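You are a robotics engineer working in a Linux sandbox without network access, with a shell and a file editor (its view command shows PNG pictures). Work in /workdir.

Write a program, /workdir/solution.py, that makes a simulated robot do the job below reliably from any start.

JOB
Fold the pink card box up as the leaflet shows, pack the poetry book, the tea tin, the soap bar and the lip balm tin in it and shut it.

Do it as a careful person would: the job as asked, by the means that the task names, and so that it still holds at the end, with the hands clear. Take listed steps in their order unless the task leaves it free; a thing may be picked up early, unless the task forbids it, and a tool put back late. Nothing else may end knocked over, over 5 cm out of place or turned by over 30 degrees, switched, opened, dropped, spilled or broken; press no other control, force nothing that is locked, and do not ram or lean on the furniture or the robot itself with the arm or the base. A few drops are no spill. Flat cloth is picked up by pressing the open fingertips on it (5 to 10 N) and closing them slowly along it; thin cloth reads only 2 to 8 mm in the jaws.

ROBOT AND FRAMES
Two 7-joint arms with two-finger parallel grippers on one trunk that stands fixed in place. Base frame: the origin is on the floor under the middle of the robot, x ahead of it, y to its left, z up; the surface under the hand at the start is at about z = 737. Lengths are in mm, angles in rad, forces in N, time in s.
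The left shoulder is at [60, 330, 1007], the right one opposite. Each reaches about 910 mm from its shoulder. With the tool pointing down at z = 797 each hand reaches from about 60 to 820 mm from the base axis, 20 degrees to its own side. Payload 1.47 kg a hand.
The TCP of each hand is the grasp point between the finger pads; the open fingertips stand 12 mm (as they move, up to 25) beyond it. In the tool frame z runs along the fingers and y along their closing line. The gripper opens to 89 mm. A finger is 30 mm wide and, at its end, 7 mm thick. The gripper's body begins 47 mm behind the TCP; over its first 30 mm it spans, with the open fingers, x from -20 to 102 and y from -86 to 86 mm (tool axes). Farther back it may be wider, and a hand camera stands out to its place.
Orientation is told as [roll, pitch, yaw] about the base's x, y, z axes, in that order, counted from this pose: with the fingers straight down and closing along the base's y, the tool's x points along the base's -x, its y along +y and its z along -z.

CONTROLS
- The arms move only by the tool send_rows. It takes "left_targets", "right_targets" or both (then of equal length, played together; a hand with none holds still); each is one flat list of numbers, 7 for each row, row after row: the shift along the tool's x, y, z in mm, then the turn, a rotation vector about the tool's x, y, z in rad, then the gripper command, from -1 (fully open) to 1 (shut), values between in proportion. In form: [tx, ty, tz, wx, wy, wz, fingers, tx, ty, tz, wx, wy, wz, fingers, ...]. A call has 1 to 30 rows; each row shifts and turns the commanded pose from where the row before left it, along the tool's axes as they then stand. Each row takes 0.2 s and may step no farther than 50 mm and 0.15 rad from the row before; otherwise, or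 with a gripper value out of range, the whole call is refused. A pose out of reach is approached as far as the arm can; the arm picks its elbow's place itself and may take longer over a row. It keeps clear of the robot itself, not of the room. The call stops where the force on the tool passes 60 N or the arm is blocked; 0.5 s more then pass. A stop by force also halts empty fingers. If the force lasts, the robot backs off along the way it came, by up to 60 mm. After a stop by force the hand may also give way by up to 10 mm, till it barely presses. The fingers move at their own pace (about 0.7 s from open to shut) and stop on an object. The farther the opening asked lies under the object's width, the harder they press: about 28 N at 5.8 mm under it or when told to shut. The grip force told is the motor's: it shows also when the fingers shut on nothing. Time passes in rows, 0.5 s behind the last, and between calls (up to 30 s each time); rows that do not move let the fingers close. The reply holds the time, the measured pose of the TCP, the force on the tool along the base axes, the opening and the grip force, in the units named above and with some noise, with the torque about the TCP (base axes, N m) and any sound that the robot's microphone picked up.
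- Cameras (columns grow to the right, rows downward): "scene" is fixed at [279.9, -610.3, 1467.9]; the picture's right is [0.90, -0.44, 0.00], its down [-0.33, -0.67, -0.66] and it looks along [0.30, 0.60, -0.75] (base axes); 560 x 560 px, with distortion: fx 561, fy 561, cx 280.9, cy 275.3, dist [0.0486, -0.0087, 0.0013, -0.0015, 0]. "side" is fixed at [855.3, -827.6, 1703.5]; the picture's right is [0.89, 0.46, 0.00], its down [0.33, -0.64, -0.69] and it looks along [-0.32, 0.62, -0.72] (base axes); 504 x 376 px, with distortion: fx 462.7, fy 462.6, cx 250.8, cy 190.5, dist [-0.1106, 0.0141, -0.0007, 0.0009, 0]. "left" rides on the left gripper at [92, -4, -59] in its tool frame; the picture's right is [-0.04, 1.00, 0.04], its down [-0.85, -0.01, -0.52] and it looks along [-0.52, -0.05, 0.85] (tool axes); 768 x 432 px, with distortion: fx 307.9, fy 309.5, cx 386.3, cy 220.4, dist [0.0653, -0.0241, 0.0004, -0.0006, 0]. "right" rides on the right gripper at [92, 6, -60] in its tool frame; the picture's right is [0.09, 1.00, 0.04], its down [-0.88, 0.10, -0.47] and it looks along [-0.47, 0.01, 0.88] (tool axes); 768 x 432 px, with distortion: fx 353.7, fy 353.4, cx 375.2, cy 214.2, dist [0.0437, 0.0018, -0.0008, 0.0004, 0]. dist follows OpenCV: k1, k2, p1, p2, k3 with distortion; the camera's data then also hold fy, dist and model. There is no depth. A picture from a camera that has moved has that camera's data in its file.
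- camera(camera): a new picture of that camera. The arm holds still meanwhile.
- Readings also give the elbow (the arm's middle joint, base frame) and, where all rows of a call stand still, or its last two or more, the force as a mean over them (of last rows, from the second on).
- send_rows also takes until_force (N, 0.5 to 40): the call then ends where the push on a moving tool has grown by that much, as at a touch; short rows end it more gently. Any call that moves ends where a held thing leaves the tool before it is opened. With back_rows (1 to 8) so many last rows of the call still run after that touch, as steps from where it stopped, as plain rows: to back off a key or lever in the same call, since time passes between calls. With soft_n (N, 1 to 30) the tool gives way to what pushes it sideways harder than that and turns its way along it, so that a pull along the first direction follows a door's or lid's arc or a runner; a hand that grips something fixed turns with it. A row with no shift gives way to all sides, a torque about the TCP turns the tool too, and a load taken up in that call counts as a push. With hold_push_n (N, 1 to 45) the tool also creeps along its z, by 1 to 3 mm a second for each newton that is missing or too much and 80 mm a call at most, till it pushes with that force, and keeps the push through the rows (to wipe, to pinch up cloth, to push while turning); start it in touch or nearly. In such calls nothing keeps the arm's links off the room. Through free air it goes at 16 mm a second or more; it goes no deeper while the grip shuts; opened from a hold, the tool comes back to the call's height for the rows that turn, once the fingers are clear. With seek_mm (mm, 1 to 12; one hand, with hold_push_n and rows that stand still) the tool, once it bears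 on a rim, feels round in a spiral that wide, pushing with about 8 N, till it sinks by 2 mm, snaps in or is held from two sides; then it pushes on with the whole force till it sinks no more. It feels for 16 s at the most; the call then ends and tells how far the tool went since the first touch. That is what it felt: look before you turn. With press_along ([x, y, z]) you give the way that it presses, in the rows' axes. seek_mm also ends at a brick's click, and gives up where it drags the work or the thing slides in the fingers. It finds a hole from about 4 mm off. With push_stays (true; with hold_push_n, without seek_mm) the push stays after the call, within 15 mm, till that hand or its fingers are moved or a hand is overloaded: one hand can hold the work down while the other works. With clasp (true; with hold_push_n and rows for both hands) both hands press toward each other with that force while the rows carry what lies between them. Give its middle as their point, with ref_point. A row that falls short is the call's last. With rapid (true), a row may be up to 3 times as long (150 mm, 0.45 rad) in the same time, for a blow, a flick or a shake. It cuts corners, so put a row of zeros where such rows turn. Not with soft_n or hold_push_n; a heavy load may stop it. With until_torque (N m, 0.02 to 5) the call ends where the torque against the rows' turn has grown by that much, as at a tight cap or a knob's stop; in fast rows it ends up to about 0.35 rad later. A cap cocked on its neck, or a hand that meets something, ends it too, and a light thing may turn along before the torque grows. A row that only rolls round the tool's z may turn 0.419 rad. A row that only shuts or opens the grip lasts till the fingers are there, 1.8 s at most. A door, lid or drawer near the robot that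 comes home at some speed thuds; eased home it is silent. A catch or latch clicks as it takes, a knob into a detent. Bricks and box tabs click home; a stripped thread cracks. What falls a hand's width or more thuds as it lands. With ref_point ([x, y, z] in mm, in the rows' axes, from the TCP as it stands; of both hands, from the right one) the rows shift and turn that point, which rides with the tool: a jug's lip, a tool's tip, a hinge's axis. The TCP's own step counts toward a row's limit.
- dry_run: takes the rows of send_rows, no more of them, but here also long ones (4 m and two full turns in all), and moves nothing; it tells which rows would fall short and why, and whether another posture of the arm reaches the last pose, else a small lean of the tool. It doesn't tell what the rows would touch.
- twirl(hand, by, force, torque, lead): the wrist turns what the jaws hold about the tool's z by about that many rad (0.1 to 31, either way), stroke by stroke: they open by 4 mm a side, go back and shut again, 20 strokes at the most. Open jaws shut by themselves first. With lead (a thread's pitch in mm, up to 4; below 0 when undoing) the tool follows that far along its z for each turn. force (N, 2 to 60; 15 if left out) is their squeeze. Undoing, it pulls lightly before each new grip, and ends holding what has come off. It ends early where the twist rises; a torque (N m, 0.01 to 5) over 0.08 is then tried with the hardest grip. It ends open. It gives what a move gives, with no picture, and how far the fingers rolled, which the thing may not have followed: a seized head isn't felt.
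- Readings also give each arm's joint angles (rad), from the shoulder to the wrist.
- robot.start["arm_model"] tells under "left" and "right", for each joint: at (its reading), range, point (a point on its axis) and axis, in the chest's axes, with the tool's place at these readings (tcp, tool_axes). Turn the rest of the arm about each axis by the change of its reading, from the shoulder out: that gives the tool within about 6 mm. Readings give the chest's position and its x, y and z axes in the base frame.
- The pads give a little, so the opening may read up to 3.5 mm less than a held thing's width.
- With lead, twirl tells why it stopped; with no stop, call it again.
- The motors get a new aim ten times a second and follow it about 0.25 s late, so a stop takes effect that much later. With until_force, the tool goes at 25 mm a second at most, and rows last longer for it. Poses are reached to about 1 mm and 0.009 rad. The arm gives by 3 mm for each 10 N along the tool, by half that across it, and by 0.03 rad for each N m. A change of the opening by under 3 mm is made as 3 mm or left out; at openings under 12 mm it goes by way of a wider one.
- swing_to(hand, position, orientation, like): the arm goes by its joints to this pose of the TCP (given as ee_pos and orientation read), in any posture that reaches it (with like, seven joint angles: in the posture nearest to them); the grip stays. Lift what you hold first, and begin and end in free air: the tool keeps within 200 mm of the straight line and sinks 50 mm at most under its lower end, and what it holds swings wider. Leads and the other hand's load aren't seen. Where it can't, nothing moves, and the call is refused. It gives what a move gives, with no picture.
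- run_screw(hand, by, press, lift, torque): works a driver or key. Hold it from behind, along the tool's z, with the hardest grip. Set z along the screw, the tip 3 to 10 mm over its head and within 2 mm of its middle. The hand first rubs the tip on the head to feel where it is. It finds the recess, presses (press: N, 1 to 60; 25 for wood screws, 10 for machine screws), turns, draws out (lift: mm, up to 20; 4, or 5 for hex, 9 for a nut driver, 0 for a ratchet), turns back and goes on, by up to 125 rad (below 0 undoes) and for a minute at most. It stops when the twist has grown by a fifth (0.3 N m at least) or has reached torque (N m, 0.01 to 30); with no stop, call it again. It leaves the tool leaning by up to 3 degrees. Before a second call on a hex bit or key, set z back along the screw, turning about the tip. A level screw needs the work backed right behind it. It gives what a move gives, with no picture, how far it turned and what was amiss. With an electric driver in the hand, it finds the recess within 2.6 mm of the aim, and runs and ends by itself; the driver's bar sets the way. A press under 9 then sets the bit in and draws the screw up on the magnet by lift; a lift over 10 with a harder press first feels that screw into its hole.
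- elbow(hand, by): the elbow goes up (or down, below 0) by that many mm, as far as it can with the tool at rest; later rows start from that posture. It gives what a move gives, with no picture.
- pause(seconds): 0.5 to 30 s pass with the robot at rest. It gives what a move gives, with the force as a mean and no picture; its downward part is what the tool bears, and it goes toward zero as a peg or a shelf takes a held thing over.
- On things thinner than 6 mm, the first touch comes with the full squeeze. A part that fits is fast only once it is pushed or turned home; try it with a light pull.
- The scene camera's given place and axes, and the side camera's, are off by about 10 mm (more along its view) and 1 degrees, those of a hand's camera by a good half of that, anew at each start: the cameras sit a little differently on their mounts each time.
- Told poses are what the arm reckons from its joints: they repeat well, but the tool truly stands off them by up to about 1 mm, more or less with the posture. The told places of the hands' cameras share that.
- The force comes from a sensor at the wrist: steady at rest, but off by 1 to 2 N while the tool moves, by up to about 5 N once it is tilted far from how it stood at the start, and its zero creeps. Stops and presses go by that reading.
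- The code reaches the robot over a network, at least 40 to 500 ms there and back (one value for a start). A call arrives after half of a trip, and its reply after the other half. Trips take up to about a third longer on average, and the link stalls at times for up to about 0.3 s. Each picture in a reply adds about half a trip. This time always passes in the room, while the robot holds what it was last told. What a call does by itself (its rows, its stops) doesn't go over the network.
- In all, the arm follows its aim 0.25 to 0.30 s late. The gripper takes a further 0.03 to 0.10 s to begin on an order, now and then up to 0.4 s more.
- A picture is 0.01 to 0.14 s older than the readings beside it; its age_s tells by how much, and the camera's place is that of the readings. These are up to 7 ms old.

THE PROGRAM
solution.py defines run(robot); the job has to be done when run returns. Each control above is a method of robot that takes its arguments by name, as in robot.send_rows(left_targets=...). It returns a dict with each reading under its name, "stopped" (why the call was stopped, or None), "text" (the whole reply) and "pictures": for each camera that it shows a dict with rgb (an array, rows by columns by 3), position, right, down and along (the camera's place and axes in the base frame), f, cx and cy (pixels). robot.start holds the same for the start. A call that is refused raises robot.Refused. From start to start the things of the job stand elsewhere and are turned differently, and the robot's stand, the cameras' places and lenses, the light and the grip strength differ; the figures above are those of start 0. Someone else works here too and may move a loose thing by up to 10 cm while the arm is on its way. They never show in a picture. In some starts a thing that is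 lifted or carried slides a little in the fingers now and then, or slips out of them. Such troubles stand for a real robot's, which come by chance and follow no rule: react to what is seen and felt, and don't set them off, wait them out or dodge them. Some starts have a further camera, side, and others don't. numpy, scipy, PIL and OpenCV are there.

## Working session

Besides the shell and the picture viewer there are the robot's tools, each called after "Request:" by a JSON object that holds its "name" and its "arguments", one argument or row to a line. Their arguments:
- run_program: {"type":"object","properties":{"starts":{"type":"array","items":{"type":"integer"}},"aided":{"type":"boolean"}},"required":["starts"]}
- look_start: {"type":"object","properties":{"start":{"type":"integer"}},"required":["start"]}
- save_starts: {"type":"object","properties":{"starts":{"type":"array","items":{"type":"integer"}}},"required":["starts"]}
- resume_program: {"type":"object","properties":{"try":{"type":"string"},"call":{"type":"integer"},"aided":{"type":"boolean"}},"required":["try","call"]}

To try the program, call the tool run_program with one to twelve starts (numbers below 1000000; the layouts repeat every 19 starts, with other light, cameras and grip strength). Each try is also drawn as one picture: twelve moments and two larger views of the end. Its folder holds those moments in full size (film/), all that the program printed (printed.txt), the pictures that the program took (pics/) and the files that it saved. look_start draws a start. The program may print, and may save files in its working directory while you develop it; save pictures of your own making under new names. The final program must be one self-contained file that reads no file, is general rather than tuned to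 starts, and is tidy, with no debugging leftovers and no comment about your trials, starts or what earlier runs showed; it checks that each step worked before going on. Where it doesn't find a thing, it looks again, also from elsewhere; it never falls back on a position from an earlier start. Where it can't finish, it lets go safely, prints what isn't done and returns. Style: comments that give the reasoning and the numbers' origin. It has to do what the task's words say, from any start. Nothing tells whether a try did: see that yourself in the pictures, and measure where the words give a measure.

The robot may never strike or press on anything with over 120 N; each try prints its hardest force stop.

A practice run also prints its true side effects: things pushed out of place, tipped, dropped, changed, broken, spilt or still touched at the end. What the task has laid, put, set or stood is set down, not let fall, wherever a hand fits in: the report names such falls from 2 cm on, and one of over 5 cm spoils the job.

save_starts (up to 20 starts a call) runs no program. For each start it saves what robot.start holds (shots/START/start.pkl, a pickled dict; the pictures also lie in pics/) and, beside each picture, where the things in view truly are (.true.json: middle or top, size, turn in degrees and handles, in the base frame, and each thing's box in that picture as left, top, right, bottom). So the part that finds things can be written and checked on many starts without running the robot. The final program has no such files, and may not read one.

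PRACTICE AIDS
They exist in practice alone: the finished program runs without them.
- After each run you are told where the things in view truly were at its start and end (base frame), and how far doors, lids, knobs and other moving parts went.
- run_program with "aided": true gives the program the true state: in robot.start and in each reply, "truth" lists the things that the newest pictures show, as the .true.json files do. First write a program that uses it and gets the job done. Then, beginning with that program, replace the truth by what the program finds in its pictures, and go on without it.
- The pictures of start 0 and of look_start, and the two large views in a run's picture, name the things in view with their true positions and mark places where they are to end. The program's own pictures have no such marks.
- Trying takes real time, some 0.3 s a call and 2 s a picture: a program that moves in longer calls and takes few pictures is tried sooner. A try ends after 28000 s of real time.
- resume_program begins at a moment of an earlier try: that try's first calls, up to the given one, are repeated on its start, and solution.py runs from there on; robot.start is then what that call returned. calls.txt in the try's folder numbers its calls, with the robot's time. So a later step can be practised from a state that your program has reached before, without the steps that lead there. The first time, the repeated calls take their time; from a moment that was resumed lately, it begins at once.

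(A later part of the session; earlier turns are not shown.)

View /workdir/dev/scenes0.png

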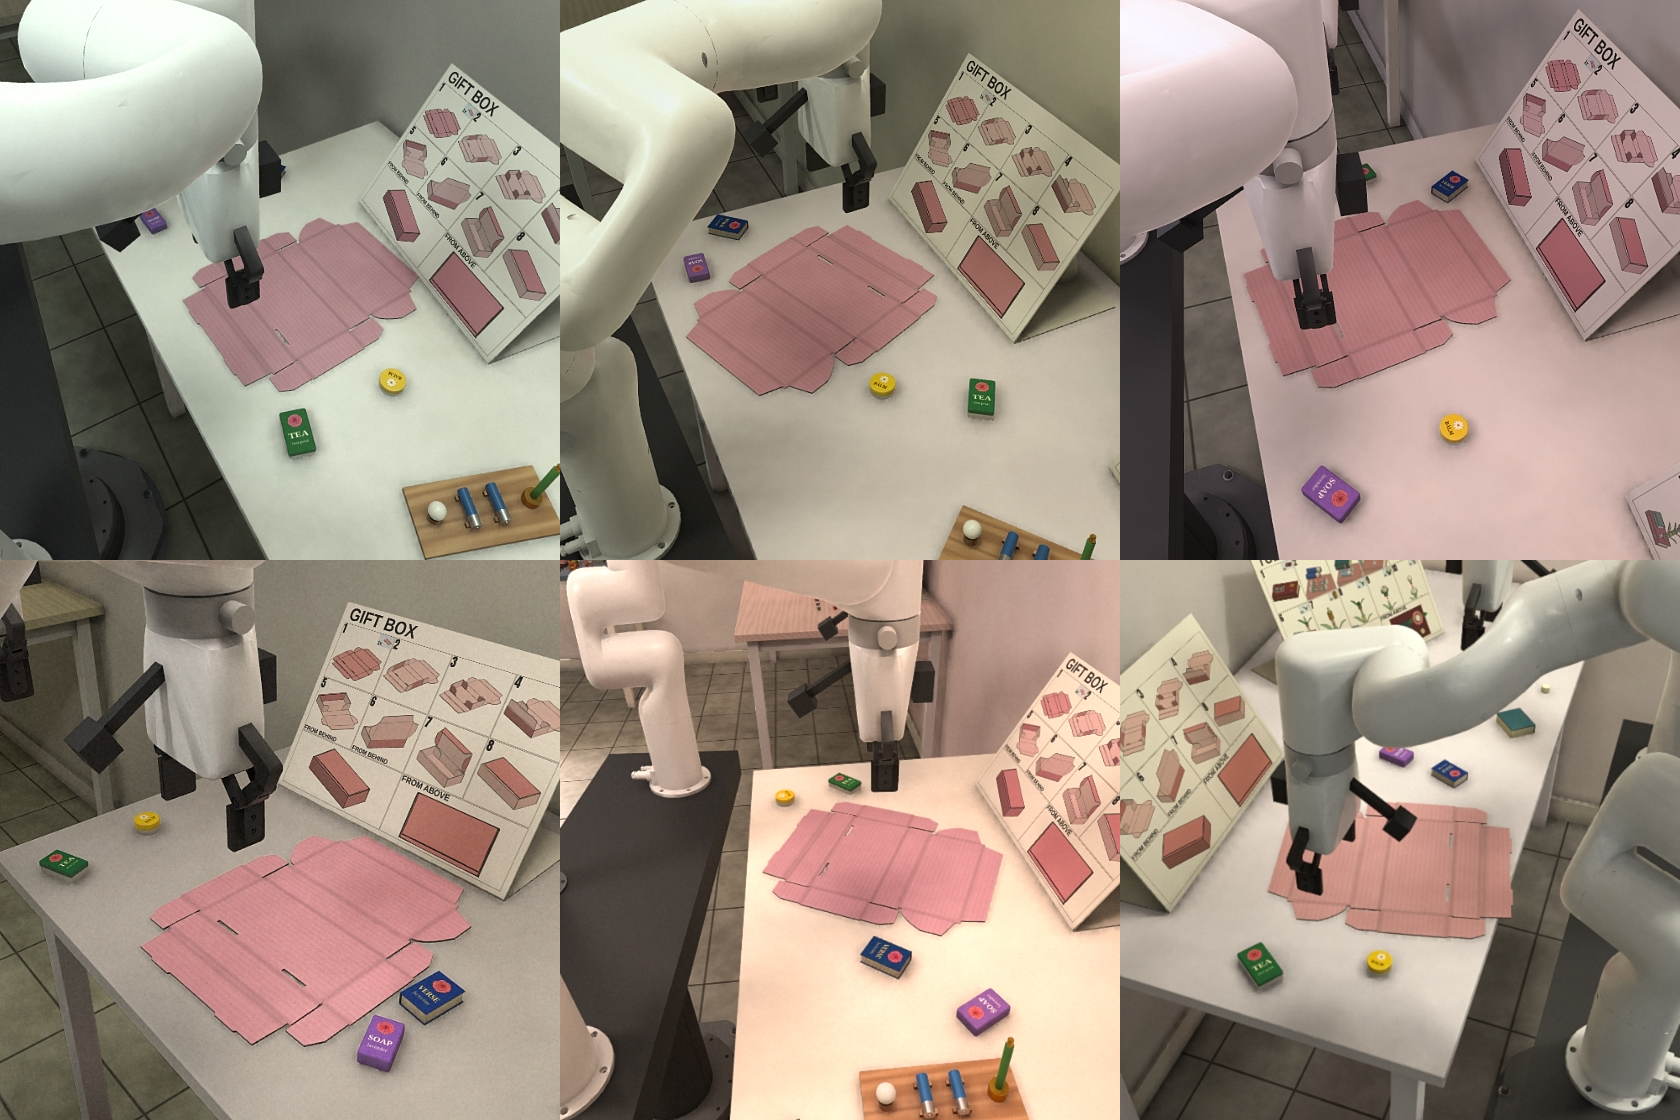

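View /workdir/dev/scenes1.png

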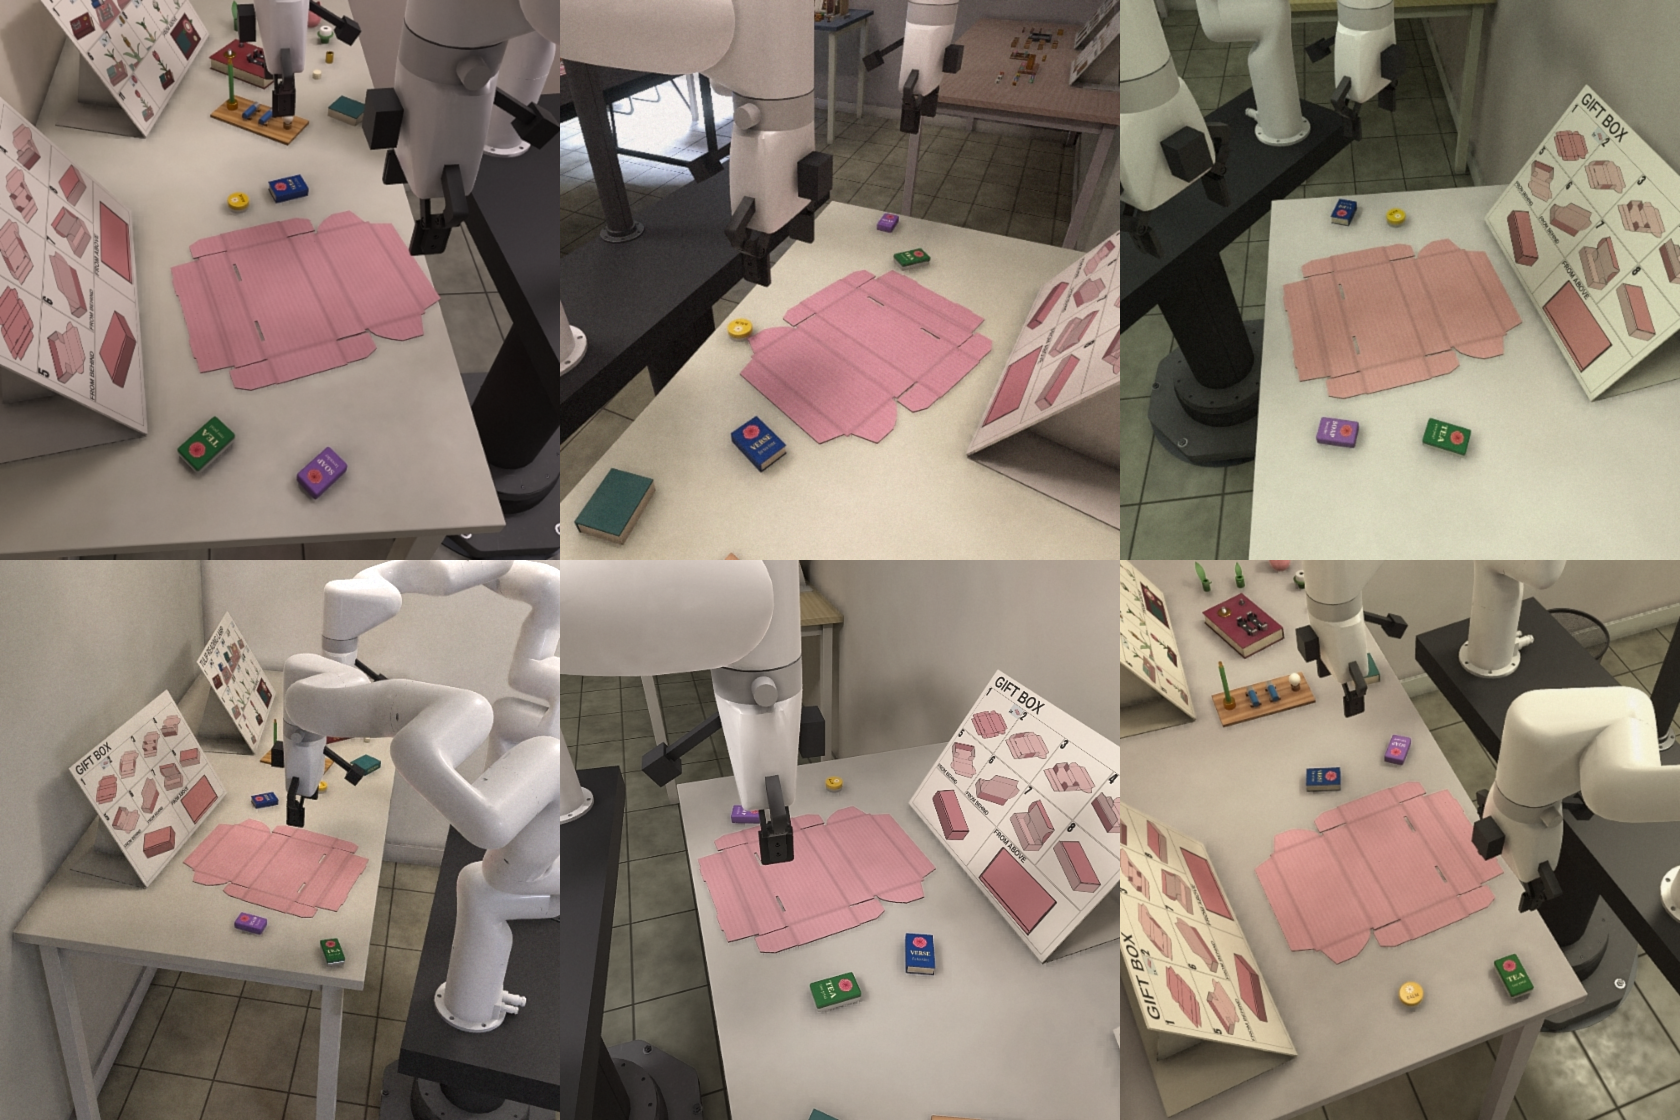

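View /workdir/dev/scenes2.png

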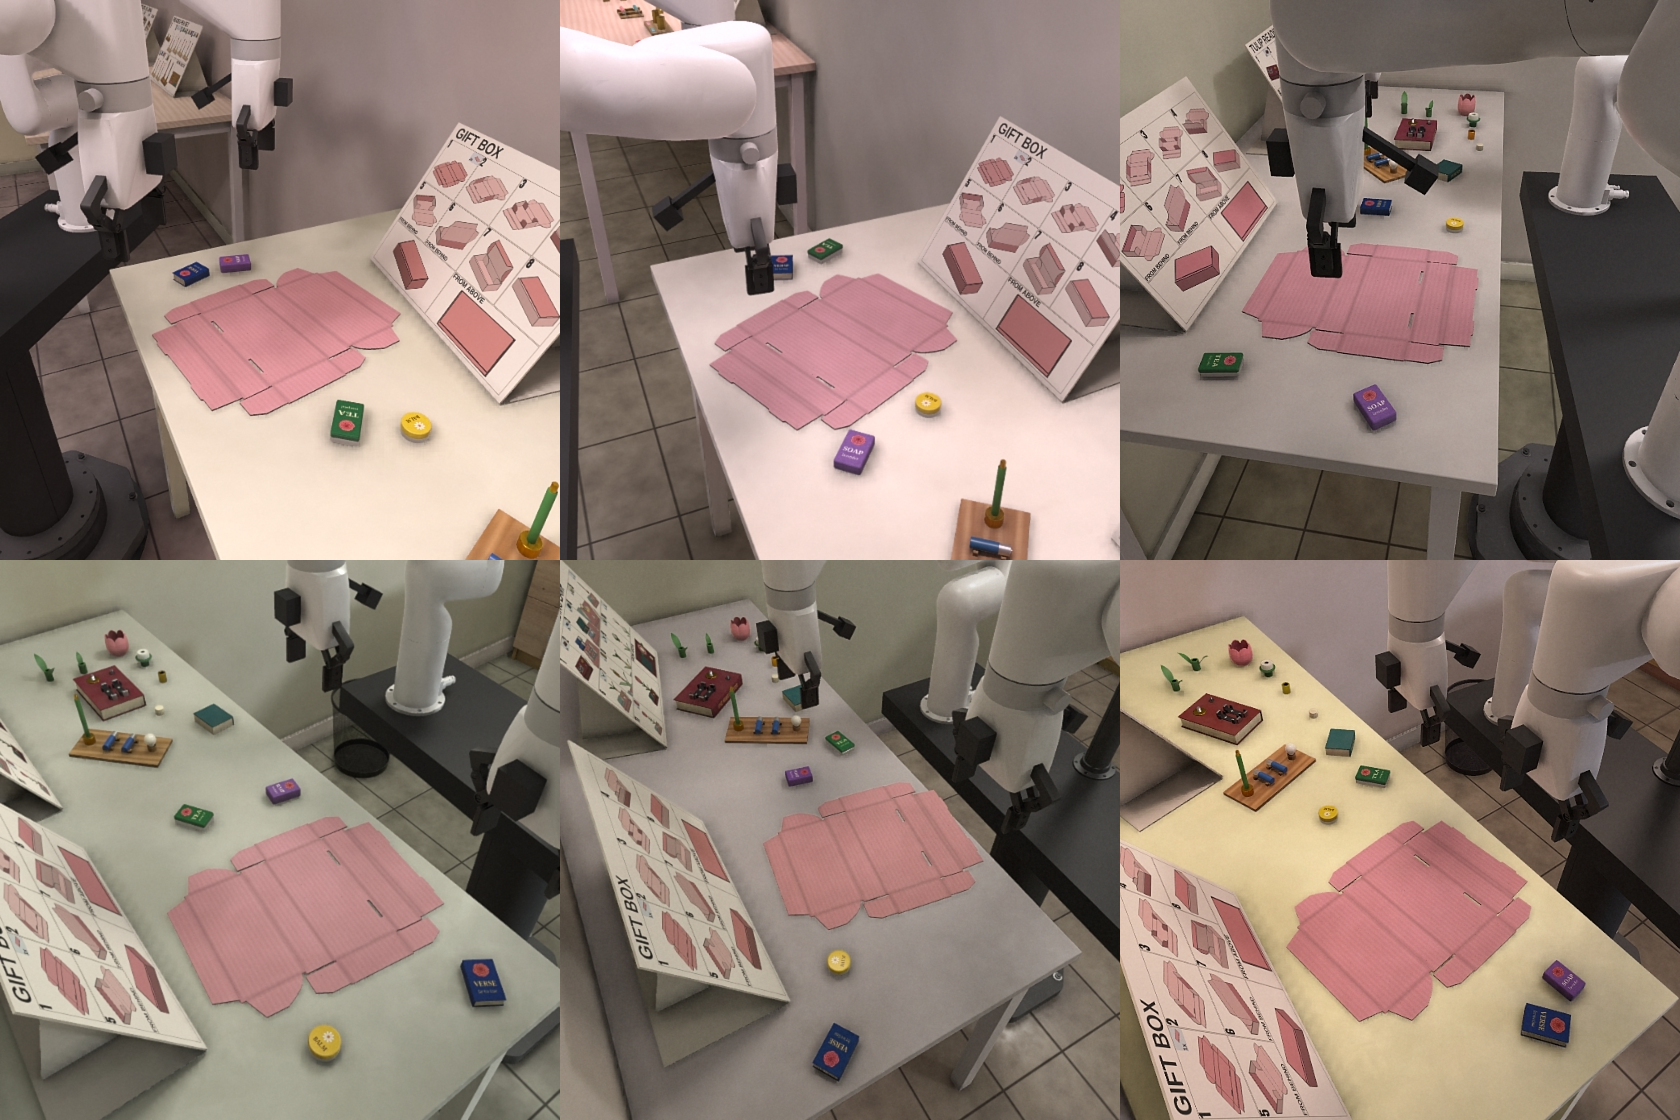

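```bash
cd /workdir && python3 - <<'E'
import json,glob,numpy as np
# parts in the box frame, averaged over starts
acc={}
for i in range(19):
    T={}
    for f in glob.glob(f'/workdir/shots/{i}/pics/*.true.json'):
        for t in json.load(open(f))['things']: T[t['name']]=t
    b=T['pink card box']; c=np.array(b['centre'])
    if 'pink card box left side' in T and 'pink card box right side' in T:
        d=np.array(T['pink card box right side']['centre'])-np.array(T['pink card box left side']['centre'])
        a=np.arctan2(d[1],d[0])
    else: a=np.radians(b['yaw'])
    R=np.array([[np.cos(a),np.sin(a),0],[-np.sin(a),np.cos(a),0],[0,0,1]])
    for n,t in T.items():
        if n.startswith('pink') and 'pivot' in t:
            e=acc.setdefault(n,{'c':[],'p':[],'a':[],'h':[],'so':t['shut_open'],'now':[]})
            e['c'].append(R@(t['centre']-c)); e['p'].append(R@(t['pivot']-c)); e['a'].append(R@t['axis']); e['now'].append(t['now'])
            if 'handles' in t: e['h'].append([R@(h-c) for h in t['handles']])
np.set_printoptions(precision=1,suppress=True)
for n,e in sorted(acc.items()):
    print(n[14:],len(e['c']),'c',np.mean(e['c'],0),'p',np.mean(e['p'],0),'a',np.mean(e['a'],0),'h',np.mean(e['h'],0) if e['h'] else None,e['so'],min(e['now']),max(e['now']),'sd',np.std(e['p'],0))
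E
```

```text
back wall 13 c [-0.1 75.7  0. ] p [ 0.  54.1  0. ] a [1. 0. 0.] h None [90.0, 0.0] -0.0 -0.0 sd [0.4 0.4 0. ]
front wall 15 c [  0.2 -75.8   0. ] p [  0.1 -54.2   0. ] a [-1. -0.  0.] h None [90.0, 0.0] -0.0 -0.0 sd [0.3 0.5 0. ]
inner wall 11 c [   0. -125.    0.] p [   0.  -103.9    0. ] a [-1. -0.  0.] h [[   0.1 -138.1    0. ]] [90.0, 0.0] -0.0 -0.0 sd [0.4 0.4 0. ]
left back ear 17 c [-127.8   74.9    0. ] p [-128.8   50.6    0. ] a [1. 0. 0.] h [[-119.1   93.1    0. ]] [90.0, 0.0] 0.0 0.0 sd [0.3 0.5 0. ]
left front ear 15 c [-127.9  -77.9    0. ] p [-128.8  -50.8    0. ] a [-1. -0.  0.] h [[-119.1  -98.8    0. ]] [90.0, 0.0] -0.0 -0.0 sd [0.4 0.4 0. ]
left lid wing 13 c [-117.3  148.6    0. ] p [-101.9  146.3    0. ] a [-0.  1.  0.] h [[-129.2  158.7    0. ]] [90.0, 0.0] 0.0 0.0 sd [0.6 0.4 0. ]
left side 17 c [-128.2   -0.1    0. ] p [-106.4   -0.2    0. ] a [-0.  1.  0.] h None [90.0, 0.0] 0.0 0.0 sd [0.5 0.3 0. ]
lid 11 c [  0.  146.4   0. ] p [ 0.2 97.   0. ] a [ 1. -0.  0.] h None [90.0, 0.0] -0.0 -0.0 sd [0.4 0.4 0. ]
lid flap 5 c [ -0.2 212.8   0. ] p [  0.  195.4   0. ] a [1. 0. 0.] h [[  0.1 222.4   0. ]] [90.0, 0.0] 0.0 0.0 sd [0.9 0.2 0. ]
right back ear 12 c [128.1  75.    0. ] p [129.   50.6   0. ] a [1. 0. 0.] h [[123.8  93.1   0. ]] [90.0, 0.0] 0.0 0.0 sd [0.4 0.3 0. ]
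right front ear 16 c [128.1 -78.1   0. ] p [128.9 -50.9   0. ] a [-1. -0.  0.] h [[123.7 -98.9   0. ]] [90.0, 0.0] -0.0 -0.0 sd [0.5 0.6 0. ]
right lid wing 9 c [117.6 148.5   0. ] p [102.1 146.3   0. ] a [-0. -1.  0.] h [[129.1 158.3   0. ]] [90.0, 0.0] 0.0 0.0 sd [0.4 0.5 0. ]
right side 14 c [128.1  -0.2   0. ] p [106.6  -0.2   0. ] a [ 0. -1.  0.] h None [90.0, 0.0] 0.0 0.0 sd [0.4 0.4 0. ]
wall top 14 c [   0.2 -100.8    0. ] p [  0.2 -97.    0. ] a [-1. -0.  0.] h None [90.0, 0.0] -0.0 -0.0 sd [0.5 0.4 0. ]
```

```bash
cd /workdir && cat > dev/lib0.py <<'E'
import numpy as np, cv2, pickle, json
from scipy.spatial.transform import Rotation as Rot
np.set_printoptions(precision=2,suppress=True,linewidth=200)
R0=np.diag([-1.,1,-1])
def ori(r,p,y): return Rot.from_euler('xyz',[r,p,y]).as_matrix()@R0
class Bot:
    def __init__(s,robot):
        s.r=robot; s.last=robot.start
        s.g={h:1-2*min(robot.start[h+'_width'],89)/89 for h in('left','right')}
        s.sync()
    def meas(s,h):
        return np.array(s.last[h+'_ee_pos'],float),ori(*s.last[h+'_orientation'])
    def sync(s):
        s.cmd={h:s.meas(h) for h in('left','right')}
    def move(s,step=40,turn=.14,hold=0,**kw):
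        T={h:kw.pop(h) for h in('left','right') if h in kw}
        n=1
        for h,t in T.items():
            p,R=s.cmd[h]
            n=max(n,int(np.ceil(np.linalg.norm(t[0]-p)/step)),int(np.ceil(Rot.from_matrix(R.T@t[1]).magnitude()/turn)))
        rows={}
        for h,t in T.items():
            p,R=s.cmd[h]; w=Rot.from_matrix(R.T@t[1]).as_rotvec()/n; d=(np.array(t[0])-p)/n
            if len(t)>2: s.g[h]=t[2]
            L=[]
            for i in range(n):
                L.append([*(R.T@d),*w,s.g[h]]); R=R@Rot.from_rotvec(w).as_matrix()
            L+=[[0]*6+[s.g[h]]]*hold
            rows[h]=L; s.cmd[h]=(np.array(t[0],float),t[1])
        for i in range(0,n+hold,30):
            s.last=s.r.send_rows(**{h+'_targets':[float(x) for r in L[i:i+30] for x in r] for h,L in rows.items()},**kw)
            if s.last['stopped']:
                print('STOP',s.last['stopped']); s.sync(); break
        return s.last
    def pic(s,c,name):
        r=s.r.camera(camera=c); p=r['pictures'][c]
        pickle.dump(r,open(name+'.pkl','wb'))
        cv2.imwrite(name+'.png',p['rgb'][...,::-1]); return r
E
cat > dev/e1.py <<'E'
def run(robot):
    b=Bot(robot)
    r=b.move(left=([350,300,1050],R0),right=([560,-60,1050],ori(0,-.2,.15)))
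    print(r['text']); print(r.keys(), r['pictures'].keys()); print(r.get('truth'))
    r=b.pic('right','a1'); print(r['text'],r.keys())
    r=b.move(right=([720,-60,1020],ori(0,-.35,.0)))
    b.pic('right','a2')
    r=b.move(right=([740,-130,980],ori(0,-.35,.0)))
    b.pic('right','a3')
    r=b.move(right=([740,20,980],ori(0,-.35,.0)))
    b.pic('right','a4')
    r=b.move(right=([560,-70,1020],ori(0,.3,.15)))
    print(r['text'])
    b.pic('right','a5')
    b.pic('scene','a6')
E
cat dev/lib0.py dev/e1.py > solution.py
python3 - <<'E'
import pickle,numpy as np,cv2
d=pickle.load(open('/workdir/shots/0/start.pkl','rb'))
def ray(p,u,v):
    K=np.array([[p['f'],0,p['cx']],[0,p['fy'],p['cy']],[0,0,1]])
    x,y=cv2.undistortPoints(np.array([[[u,v]]],float),K,p['dist'])[0,0]
    return p['position'],p['right']*x+p['down']*y+p['along']
def hit(p,u,v,z=737):
    o,r=ray(p,u,v); return o+r*(z-o[2])/r[2]
P=d['pictures']
print(hit(P['scene'],487,361),hit(P['scene'],358,203),hit(P['left'],131,329),hit(P['left'],378,334))
o1,r1=ray(P['scene'],451,64); o2,r2=ray(P['side'],471,162)
t=np.linalg.lstsq(np.c_[r1,-r2],o2-o1,rcond=None)[0]; print(o1+r1*t[0],o2+r2*t[1])
E
```

```text
[ 772.92955083 -324.7302646   737.        ] [789.15580934  74.729689   737.        ] [ 779.67116463 -333.11940124  737.        ] [796.76417539  96.06835523 737.        ]
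[954.11584416  86.00791489 979.4306434 ] [953.05788358  96.53983241 992.98351762]
```

```bash
cd /workdir && cat > dev/e1.py <<'E'
def run(robot):
    b=Bot(robot)
    r=b.move(left=([350,300,1050],R0),right=([560,-60,1050],ori(0,-.2,.15)))
    print(r['text']); print(r.keys(), r['pictures'].keys()); print(r.get('truth'))
    r=b.pic('right','a1'); print(r['text'],r.keys())
    R=ori(0,-.47,-.09)
    r=b.move(right=([765,-120,985],R))
    b.pic('right','a2')
    for k,y in enumerate([25,-70,-170,-265]):
        r=b.move(right=([862,y,950],R))
        b.pic('right',f'b{k}')
    r=b.move(right=([700,-120,1020],R))
    r=b.move(right=([640,-70,980],ori(0,.45,.05)))
    print(r['text'])
    b.pic('right','a5')
    b.pic('scene','a6')
E
cat dev/lib0.py dev/e1.py > solution.py
```

```text
(no output)
```

Request:
{"name": "run_program", "arguments": {
  "starts": [0],
  "aided": true
}}

```text
start 0: the program ran to its end; ended at 24 s after 16 calls; force stops 0; side effects: none; picture: runs/002_start0/film.png
truly, at the start (base frame, mm): pink card box middle [551.0, -74.0, 739.0], turned -82.0 degrees; poetry book middle [671.0, 244.0, 745.0], turned -51.0 degrees; pink card box inside top [553.0, -73.0, 740.0], turned -82.0 degrees; tea tin middle [458.0, -300.0, 747.0], turned -13.0 degrees; soap bar middle [406.0, 211.0, 746.0], turned 9.0 degrees; lip balm tin middle [625.0, -289.0, 746.0], turned 123.0 degrees; pink card box left front ear middle [455.0, 41.0, 739.0], turned to -0.0 degrees (shut 90.0, open 0.0); pink card box left side middle [532.0, 53.0, 739.0], turned to 0.0 degrees (shut 90.0, open 0.0); pink card box left back ear middle [606.0, 64.0, 739.0], turned to 0.0 degrees (shut 90.0, open 0.0); pink card box right front ear middle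 [493.0, -212.0, 739.0], turned to -0.0 degrees (shut 90.0, open 0.0); pink card box inner wall middle [427.0, -92.0, 739.0], turned to -0.0 degrees (shut 90.0, open 0.0); pink card box wall top middle [451.0, -89.0, 739.0], turned to -0.0 degrees (shut 90.0, open 0.0); pink card box front wall middle [476.0, -85.0, 739.0], turned to -0.0 degrees (shut 90.0, open 0.0); pink card box right side middle [570.0, -200.0, 739.0], turned to 0.0 degrees (shut 90.0, open 0.0); pink card box left lid wing middle [681.0, 64.0, 739.0], turned to 0.0 degrees (shut 90.0, open 0.0); pink card box back wall middle [626.0, -62.0, 739.0], turned to -0.0 degrees (shut 90.0, open 0.0)
truly, at the end (base frame, mm): pink card box middle [551.0, -74.0, 739.0], turned -82.0 degrees; poetry book middle [671.0, 244.0, 745.0], turned -51.0 degrees; pink card box inside top [553.0, -73.0, 740.0], turned -82.0 degrees; tea tin middle [458.0, -300.0, 747.0], turned -13.0 degrees; soap bar middle [406.0, 211.0, 746.0], turned 9.0 degrees; lip balm tin middle [625.0, -289.0, 746.0], turned 123.0 degrees; pink card box right side middle [570.0, -200.0, 739.0], turned to 0.0 degrees (shut 90.0, open 0.0); pink card box right back ear middle [644.0, -189.0, 739.0], turned to 0.0 degrees (shut 90.0, open 0.0); pink card box back wall middle [626.0, -62.0, 739.0], turned to -0.0 degrees (shut 90.0, open 0.0); pink card box right front ear middle [493.0, -212.0, 739.0], turned to -0.0 degrees (shut 90.0, open 0.0); pink card box right lid wing middle [715.0, -168.0, 739.0], turned to 0.0 degrees (shut 90.0, open 0.0); pink card box front wall middle [476.0, -85.0, 739.0], turned to -0.0 degrees (shut 90.0, open 0.0); pink card box lid middle [696.0, -52.0, 739.0], turned to -0.0 degrees (shut 90.0, open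 0.0); pink card box wall top middle [451.0, -89.0, 739.0], turned to -0.0 degrees (shut 90.0, open 0.0); pink card box inner wall middle [427.0, -92.0, 739.0], turned to -0.0 degrees (shut 90.0, open 0.0); pink card box lid flap middle [761.0, -42.0, 739.0], turned to 0.0 degrees (shut 90.0, open 0.0)
truly, parts that move: pink card box left front ear turns from 90 (shut) to 0 (open) degrees: -0 at the start, -0 to -0 on the way, -0 at the end; pink card box left side turns from 90 (shut) to 0 (open) degrees: 0 at the start, 0 to 0 on the way, 0 at the end; pink card box left back ear turns from 90 (shut) to 0 (open) degrees: 0 at the start, 0 to 0 on the way, 0 at the end; pink card box right front ear turns from 90 (shut) to 0 (open) degrees: -0 at the start, -0 to -0 on the way, -0 at the end; pink card box inner wall turns from 90 (shut) to 0 (open) degrees: -0 at the start, -0 to -0 on the way, -0 at the end; pink card box wall top turns from 90 (shut) to 0 (open) degrees: -0 at the start, -0 to -0 on the way, -0 at the end; pink card box front wall turns from 90 (shut) to 0 (open) degrees: -0 at the start, -0 to -0 on the way, -0 at the end; pink card box right side turns from 90 (shut) to 0 (open) degrees: 0 at the start, 0 to 0 on the way, 0 at the end
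'shut_open': [90.0, 0.0]}, {'name': 'pink card box wall top', 'centre': [451.0, -89.0, 739.0], 'moves': 'turns', 'axis': [-0.15, 0.99, 0.0], 'pivot': [455.0, -88.0, 739.0], 'now': -0.0, 'shut_open': [90.0, 0.0]}, {'name': 'pink card box left side', 'centre': [532.0, 53.0, 739.0], 'moves': 'turns', 'axis': [0.99, 0.15, 0.0], 'pivot': [535.0, 32.0, 739.0], 'now': 0.0, 'shut_open': [90.0, 0.0]}, {'name': 'pink card box left back ear', 'centre': [606.0, 64.0, 739.0], 'handles': [[626.0, 58.0, 739.0]], 'moves': 'turns', 'axis': [0.15, -0.99, 0.0], 'pivot': [582.0, 61.0, 739.0], 'now': 0.0, 'shut_open': [90.0, 0.0]}, {'name': 'pink card box lid', 'centre': [696.0, -52.0, 739.0], 'moves': 'turns', 'axis': [0.15, -0.99, 0.0], 'pivot': [647.0, -59.0, 739.0], 'now': -0.0, 'shut_open': [90.0, 0.0]}, {'name': 'pink card box inner wall', 'centre': [427.0, -92.0, 739.0], 'handles': [[414.0, -94.0, 739.0]], 'moves': 'turns', 'axis': [-0.15, 0.99, 0.0], 'pivot': [448.0, -89.0, 739.0], 'now': -0.0, 'shut_open': [90.0, 0.0]}, {'name': 'pink card box right side', 'centre': [570.0, -200.0, 739.0], 'moves': 'turns', 'axis': [-0.99, -0.15, 0.0], 'pivot': [567.0, -179.0, 739.0], 'now': 0.0, 'shut_open': [90.0, 0.0]}, {'name': 'pink card box left front ear', 'centre': [455.0, 41.0, 739.0], 'handles': [[436.0, 30.0, 739.0]], 'moves': 'turns', 'axis': [-0.15, 0.99, 0.0], 'pivot': [482.0, 46.0, 739.0], 'now': -0.0, 'shut_open': [90.0, 0.0]}, {'name': 'pink card box right back ear', 'centre': [644.0, -189.0, 739.0], 'handles': [[661.0, -182.0, 739.0]], 'moves': 'turns', 'axis': [0.15, -0.99, 0.0], 'pivot': [620.0, -194.0, 739.0], 'now': 0.0, 'shut_open': [90.0, 0.0]}]
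taken dict_keys(['stopped', 'text', 'taken', 'truth', 'pictures'])
time: 22.3
left_ee_pos: [351.0, 299.1, 1050.4]
left_orientation: [0.0, 0.0, 0.0]
left_ft_force: [0.0, 0.2, 0.2]
left_wrist_torque: [-0.03, 0.0, -0.01]
left_width: 88.7
left_grasp_force: 0.1
left_joint angles: [0.675, -0.716, -0.403, 2.358, -0.262, 1.463, -2.749]
left_elbow: [-48.9, 444.0, 1259.9]
right_ee_pos: [588.4, -147.7, 999.4]
right_orientation: [0.002, 0.451, 0.047]
right_ft_force: [-0.1, 0.4, -0.2]
right_wrist_torque: [-0.06, 0.02, 0.02]
right_width: 88.7
right_grasp_force: 0.0
right_joint angles: [0.241, 0.852, 0.101, 0.677, 0.051, 2.049, -2.85]
right_elbow: [306.1, -263.9, 1161.1]
right joints allow a turn about the tool's z of: [6.109, -0.175]
chest position: [-0.1, -0.1, 1007.0]
chest axes: [[1.0, 0.0, 0.0], [0.0, 1.0, 0.0], [0.0, 0.0, 1.0]]
```

```bash
cd /workdir/runs/002_start0 && ls -R . | head -80; cat calls.txt | cut -c1-300; cut -c1-600 printed.txt | head -50
```

```text
.:
a1.pkl
a1.png
a2.pkl
a2.png
a5.pkl
a5.png
a6.pkl
a6.png
b0.pkl
b0.png
b1.pkl
b1.png
b2.pkl
b2.png
b3.pkl
b3.png
calls.txt
film
film.png
pics
printed.txt
solution.py

./film:
00_0s.png
01_6s.png
02_6s.png
03_11s.png
04_11s.png
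05_16s.png
06_16s.png
07_22s.png
08_22s.png
09_23s.png
10_23s.png
11_24s.png

./pics:
000_left.json
000_left.png
000_right.json
000_right.png
000_scene.json
000_scene.png
000_side.json
000_side.png
002_right.json
002_right.png
005_right.json
005_right.png
007_right.json
007_right.png
010_right.json
010_right.png
012_right.json
012_right.png
015_right.json
015_right.png
019_right.json
019_right.png
020_scene.json
020_scene.png
1 3.0 s send_rows
2 3.3 s camera
3 5.6 s send_rows
4 6.0 s camera
5 7.8 s send_rows
6 8.2 s camera
7 10.8 s send_rows
8 11.1 s camera
9 13.6 s send_rows
10 13.9 s camera
11 15.8 s send_rows
12 16.1 s camera
13 19.2 s send_rows
14 22.3 s send_rows
15 22.6 s camera
16 23.2 s camera
time: 3.0
left_ee_pos: [350.6, 299.2, 1050.3]
left_orientation: [0.0, 0.0, 0.0]
left_ft_force: [0.0, -0.3, 0.1]
left_wrist_torque: [0.05, 0.0, 0.0]
left_width: 88.7
left_grasp_force: 0.0
left_joint angles: [0.675, -0.717, -0.401, 2.36, -0.262, 1.463, -2.749]
left_elbow: [-49.1, 443.7, 1259.1]
right_ee_pos: [560.0, -59.8, 1049.4]
right_orientation: [0.0, -0.199, 0.148]
right_ft_force: [0.2, -0.1, 0.2]
right_wrist_torque: [0.02, 0.03, 0.0]
right_width: 88.7
right_grasp_force: 0.2
right_joint angles: [1.213, 0.206, -0.771, 1.67, 0.091, 1.133, -2.854]
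right_elbow: [127.9, -252.0, 1285.9]
left joints allow a turn about the tool's z of: [1.571, -6.283]
right joints allow a turn about the tool's z of: [6.283, -0.175]
chest position: [-0.1, -0.1, 1007.0]
chest axes: [[1.0, 0.0, 0.0], [0.0, 1.0, 0.0], [0.0, 0.0, 1.0]]
dict_keys(['stopped', 'text', 'time', 'left_ee_pos', 'left_orientation', 'left_ft_force', 'left_wrist_torque', 'left_width', 'left_grasp_force', 'left_joint angles', 'left_elbow', 'right_ee_pos', 'right_orientation', 'right_ft_force', 'right_wrist_torque', 'right_width', 'right_grasp_force', 'right_joint angles', 'right_elbow', "left joints allow a turn about the tool's z of", "right joints allow a turn about the tool's z of", 'chest position', 'chest axes', 'truth', 'pictures']) dict_keys([])
[{'name': 'pink card box', 'centre': [551.0, -74.0, 739.0], 'size': [213.0, 108.0, 3.0], 'yaw': -82.0, 'tilt': 0, 'foot_top_z': [737.0, 740.0]}, {'name': 'poetry book', 'centre': [671.0, 244.0, 745.0], 'size': [43.0, 64.0, 16.0], 'yaw': -51.0, 'tilt': 0, 'foot_top_z': [737.0, 753.0]}, {'name': 'pink card box inside', 'top': [553.0, -73.0, 740.0], 'size': [186.0, 71.0], 'yaw': -82.0}, {'name': 'tea tin', 'centre': [458.0, -300.0, 747.0], 'size': [39.0, 65.0, 19.0], 'yaw': -13.0, 'tilt': 0, 'foot_top_z': [737.0, 756.0]}, {'name': 'soap bar', 'centre': [406.0, 211.0, 746.0], 'size': [33.0, 54.0, 
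taken dict_keys(['stopped', 'text', 'taken', 'truth', 'pictures'])
time: 22.3
left_ee_pos: [351.0, 299.1, 1050.4]
left_orientation: [0.0, 0.0, 0.0]
left_ft_force: [0.0, 0.2, 0.2]
left_wrist_torque: [-0.03, 0.0, -0.01]
left_width: 88.7
left_grasp_force: 0.1
left_joint angles: [0.675, -0.716, -0.403, 2.358, -0.262, 1.463, -2.749]
left_elbow: [-48.9, 444.0, 1259.9]
right_ee_pos: [588.4, -147.7, 999.4]
right_orientation: [0.002, 0.451, 0.047]
right_ft_force: [-0.1, 0.4, -0.2]
right_wrist_torque: [-0.06, 0.02, 0.02]
right_width: 88.7
right_grasp_force: 0.0
right_joint angles: [0.241, 0.852, 0.101, 0.677, 0.051, 2.049, -2.85]
right_elbow: [306.1, -263.9, 1161.1]
right joints allow a turn about the tool's z of: [6.109, -0.175]
chest position: [-0.1, -0.1, 1007.0]
chest axes: [[1.0, 0.0, 0.0], [0.0, 1.0, 0.0], [0.0, 0.0, 1.0]]
```

View /workdir/runs/002_start0/film.png

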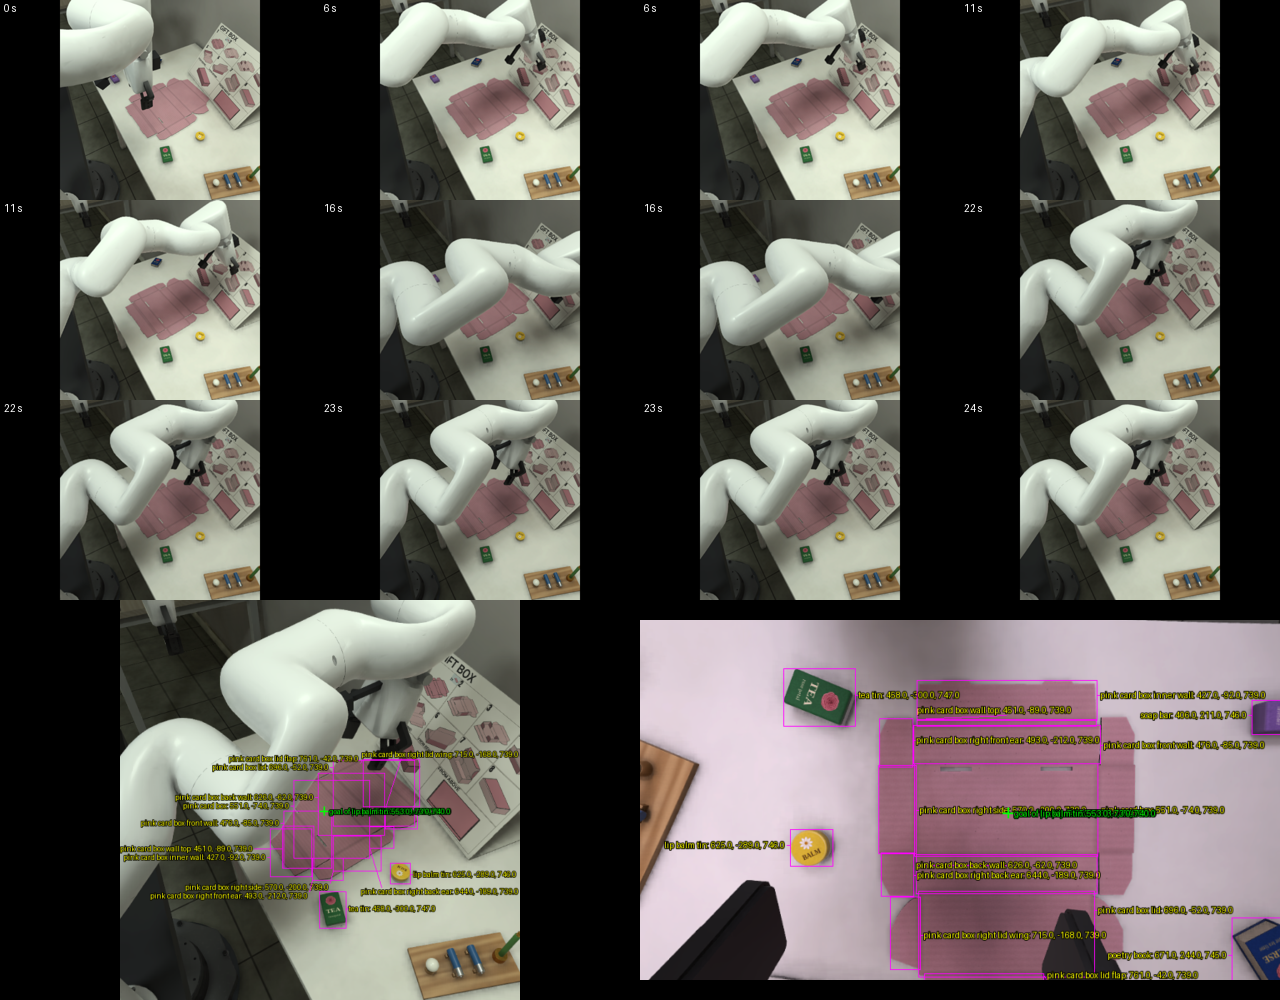

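```bash
cd /workdir/runs/002_start0 && python3 -c "
import cv2,numpy as np
im=cv2.imread('a2.png')[::-1,::-1]
cv2.imwrite('/workdir/dev/v1.png',cv2.resize(im,None,fx=2.4,fy=2.4,interpolation=cv2.INTER_CUBIC))
I=[cv2.imread(f'b{k}.png')[::-1,::-1] for k in range(4)]
cv2.imwrite('/workdir/dev/v2.png',np.vstack([np.hstack(I[:2]),np.hstack(I[2:])]))
"
```

```text
(no output)
```

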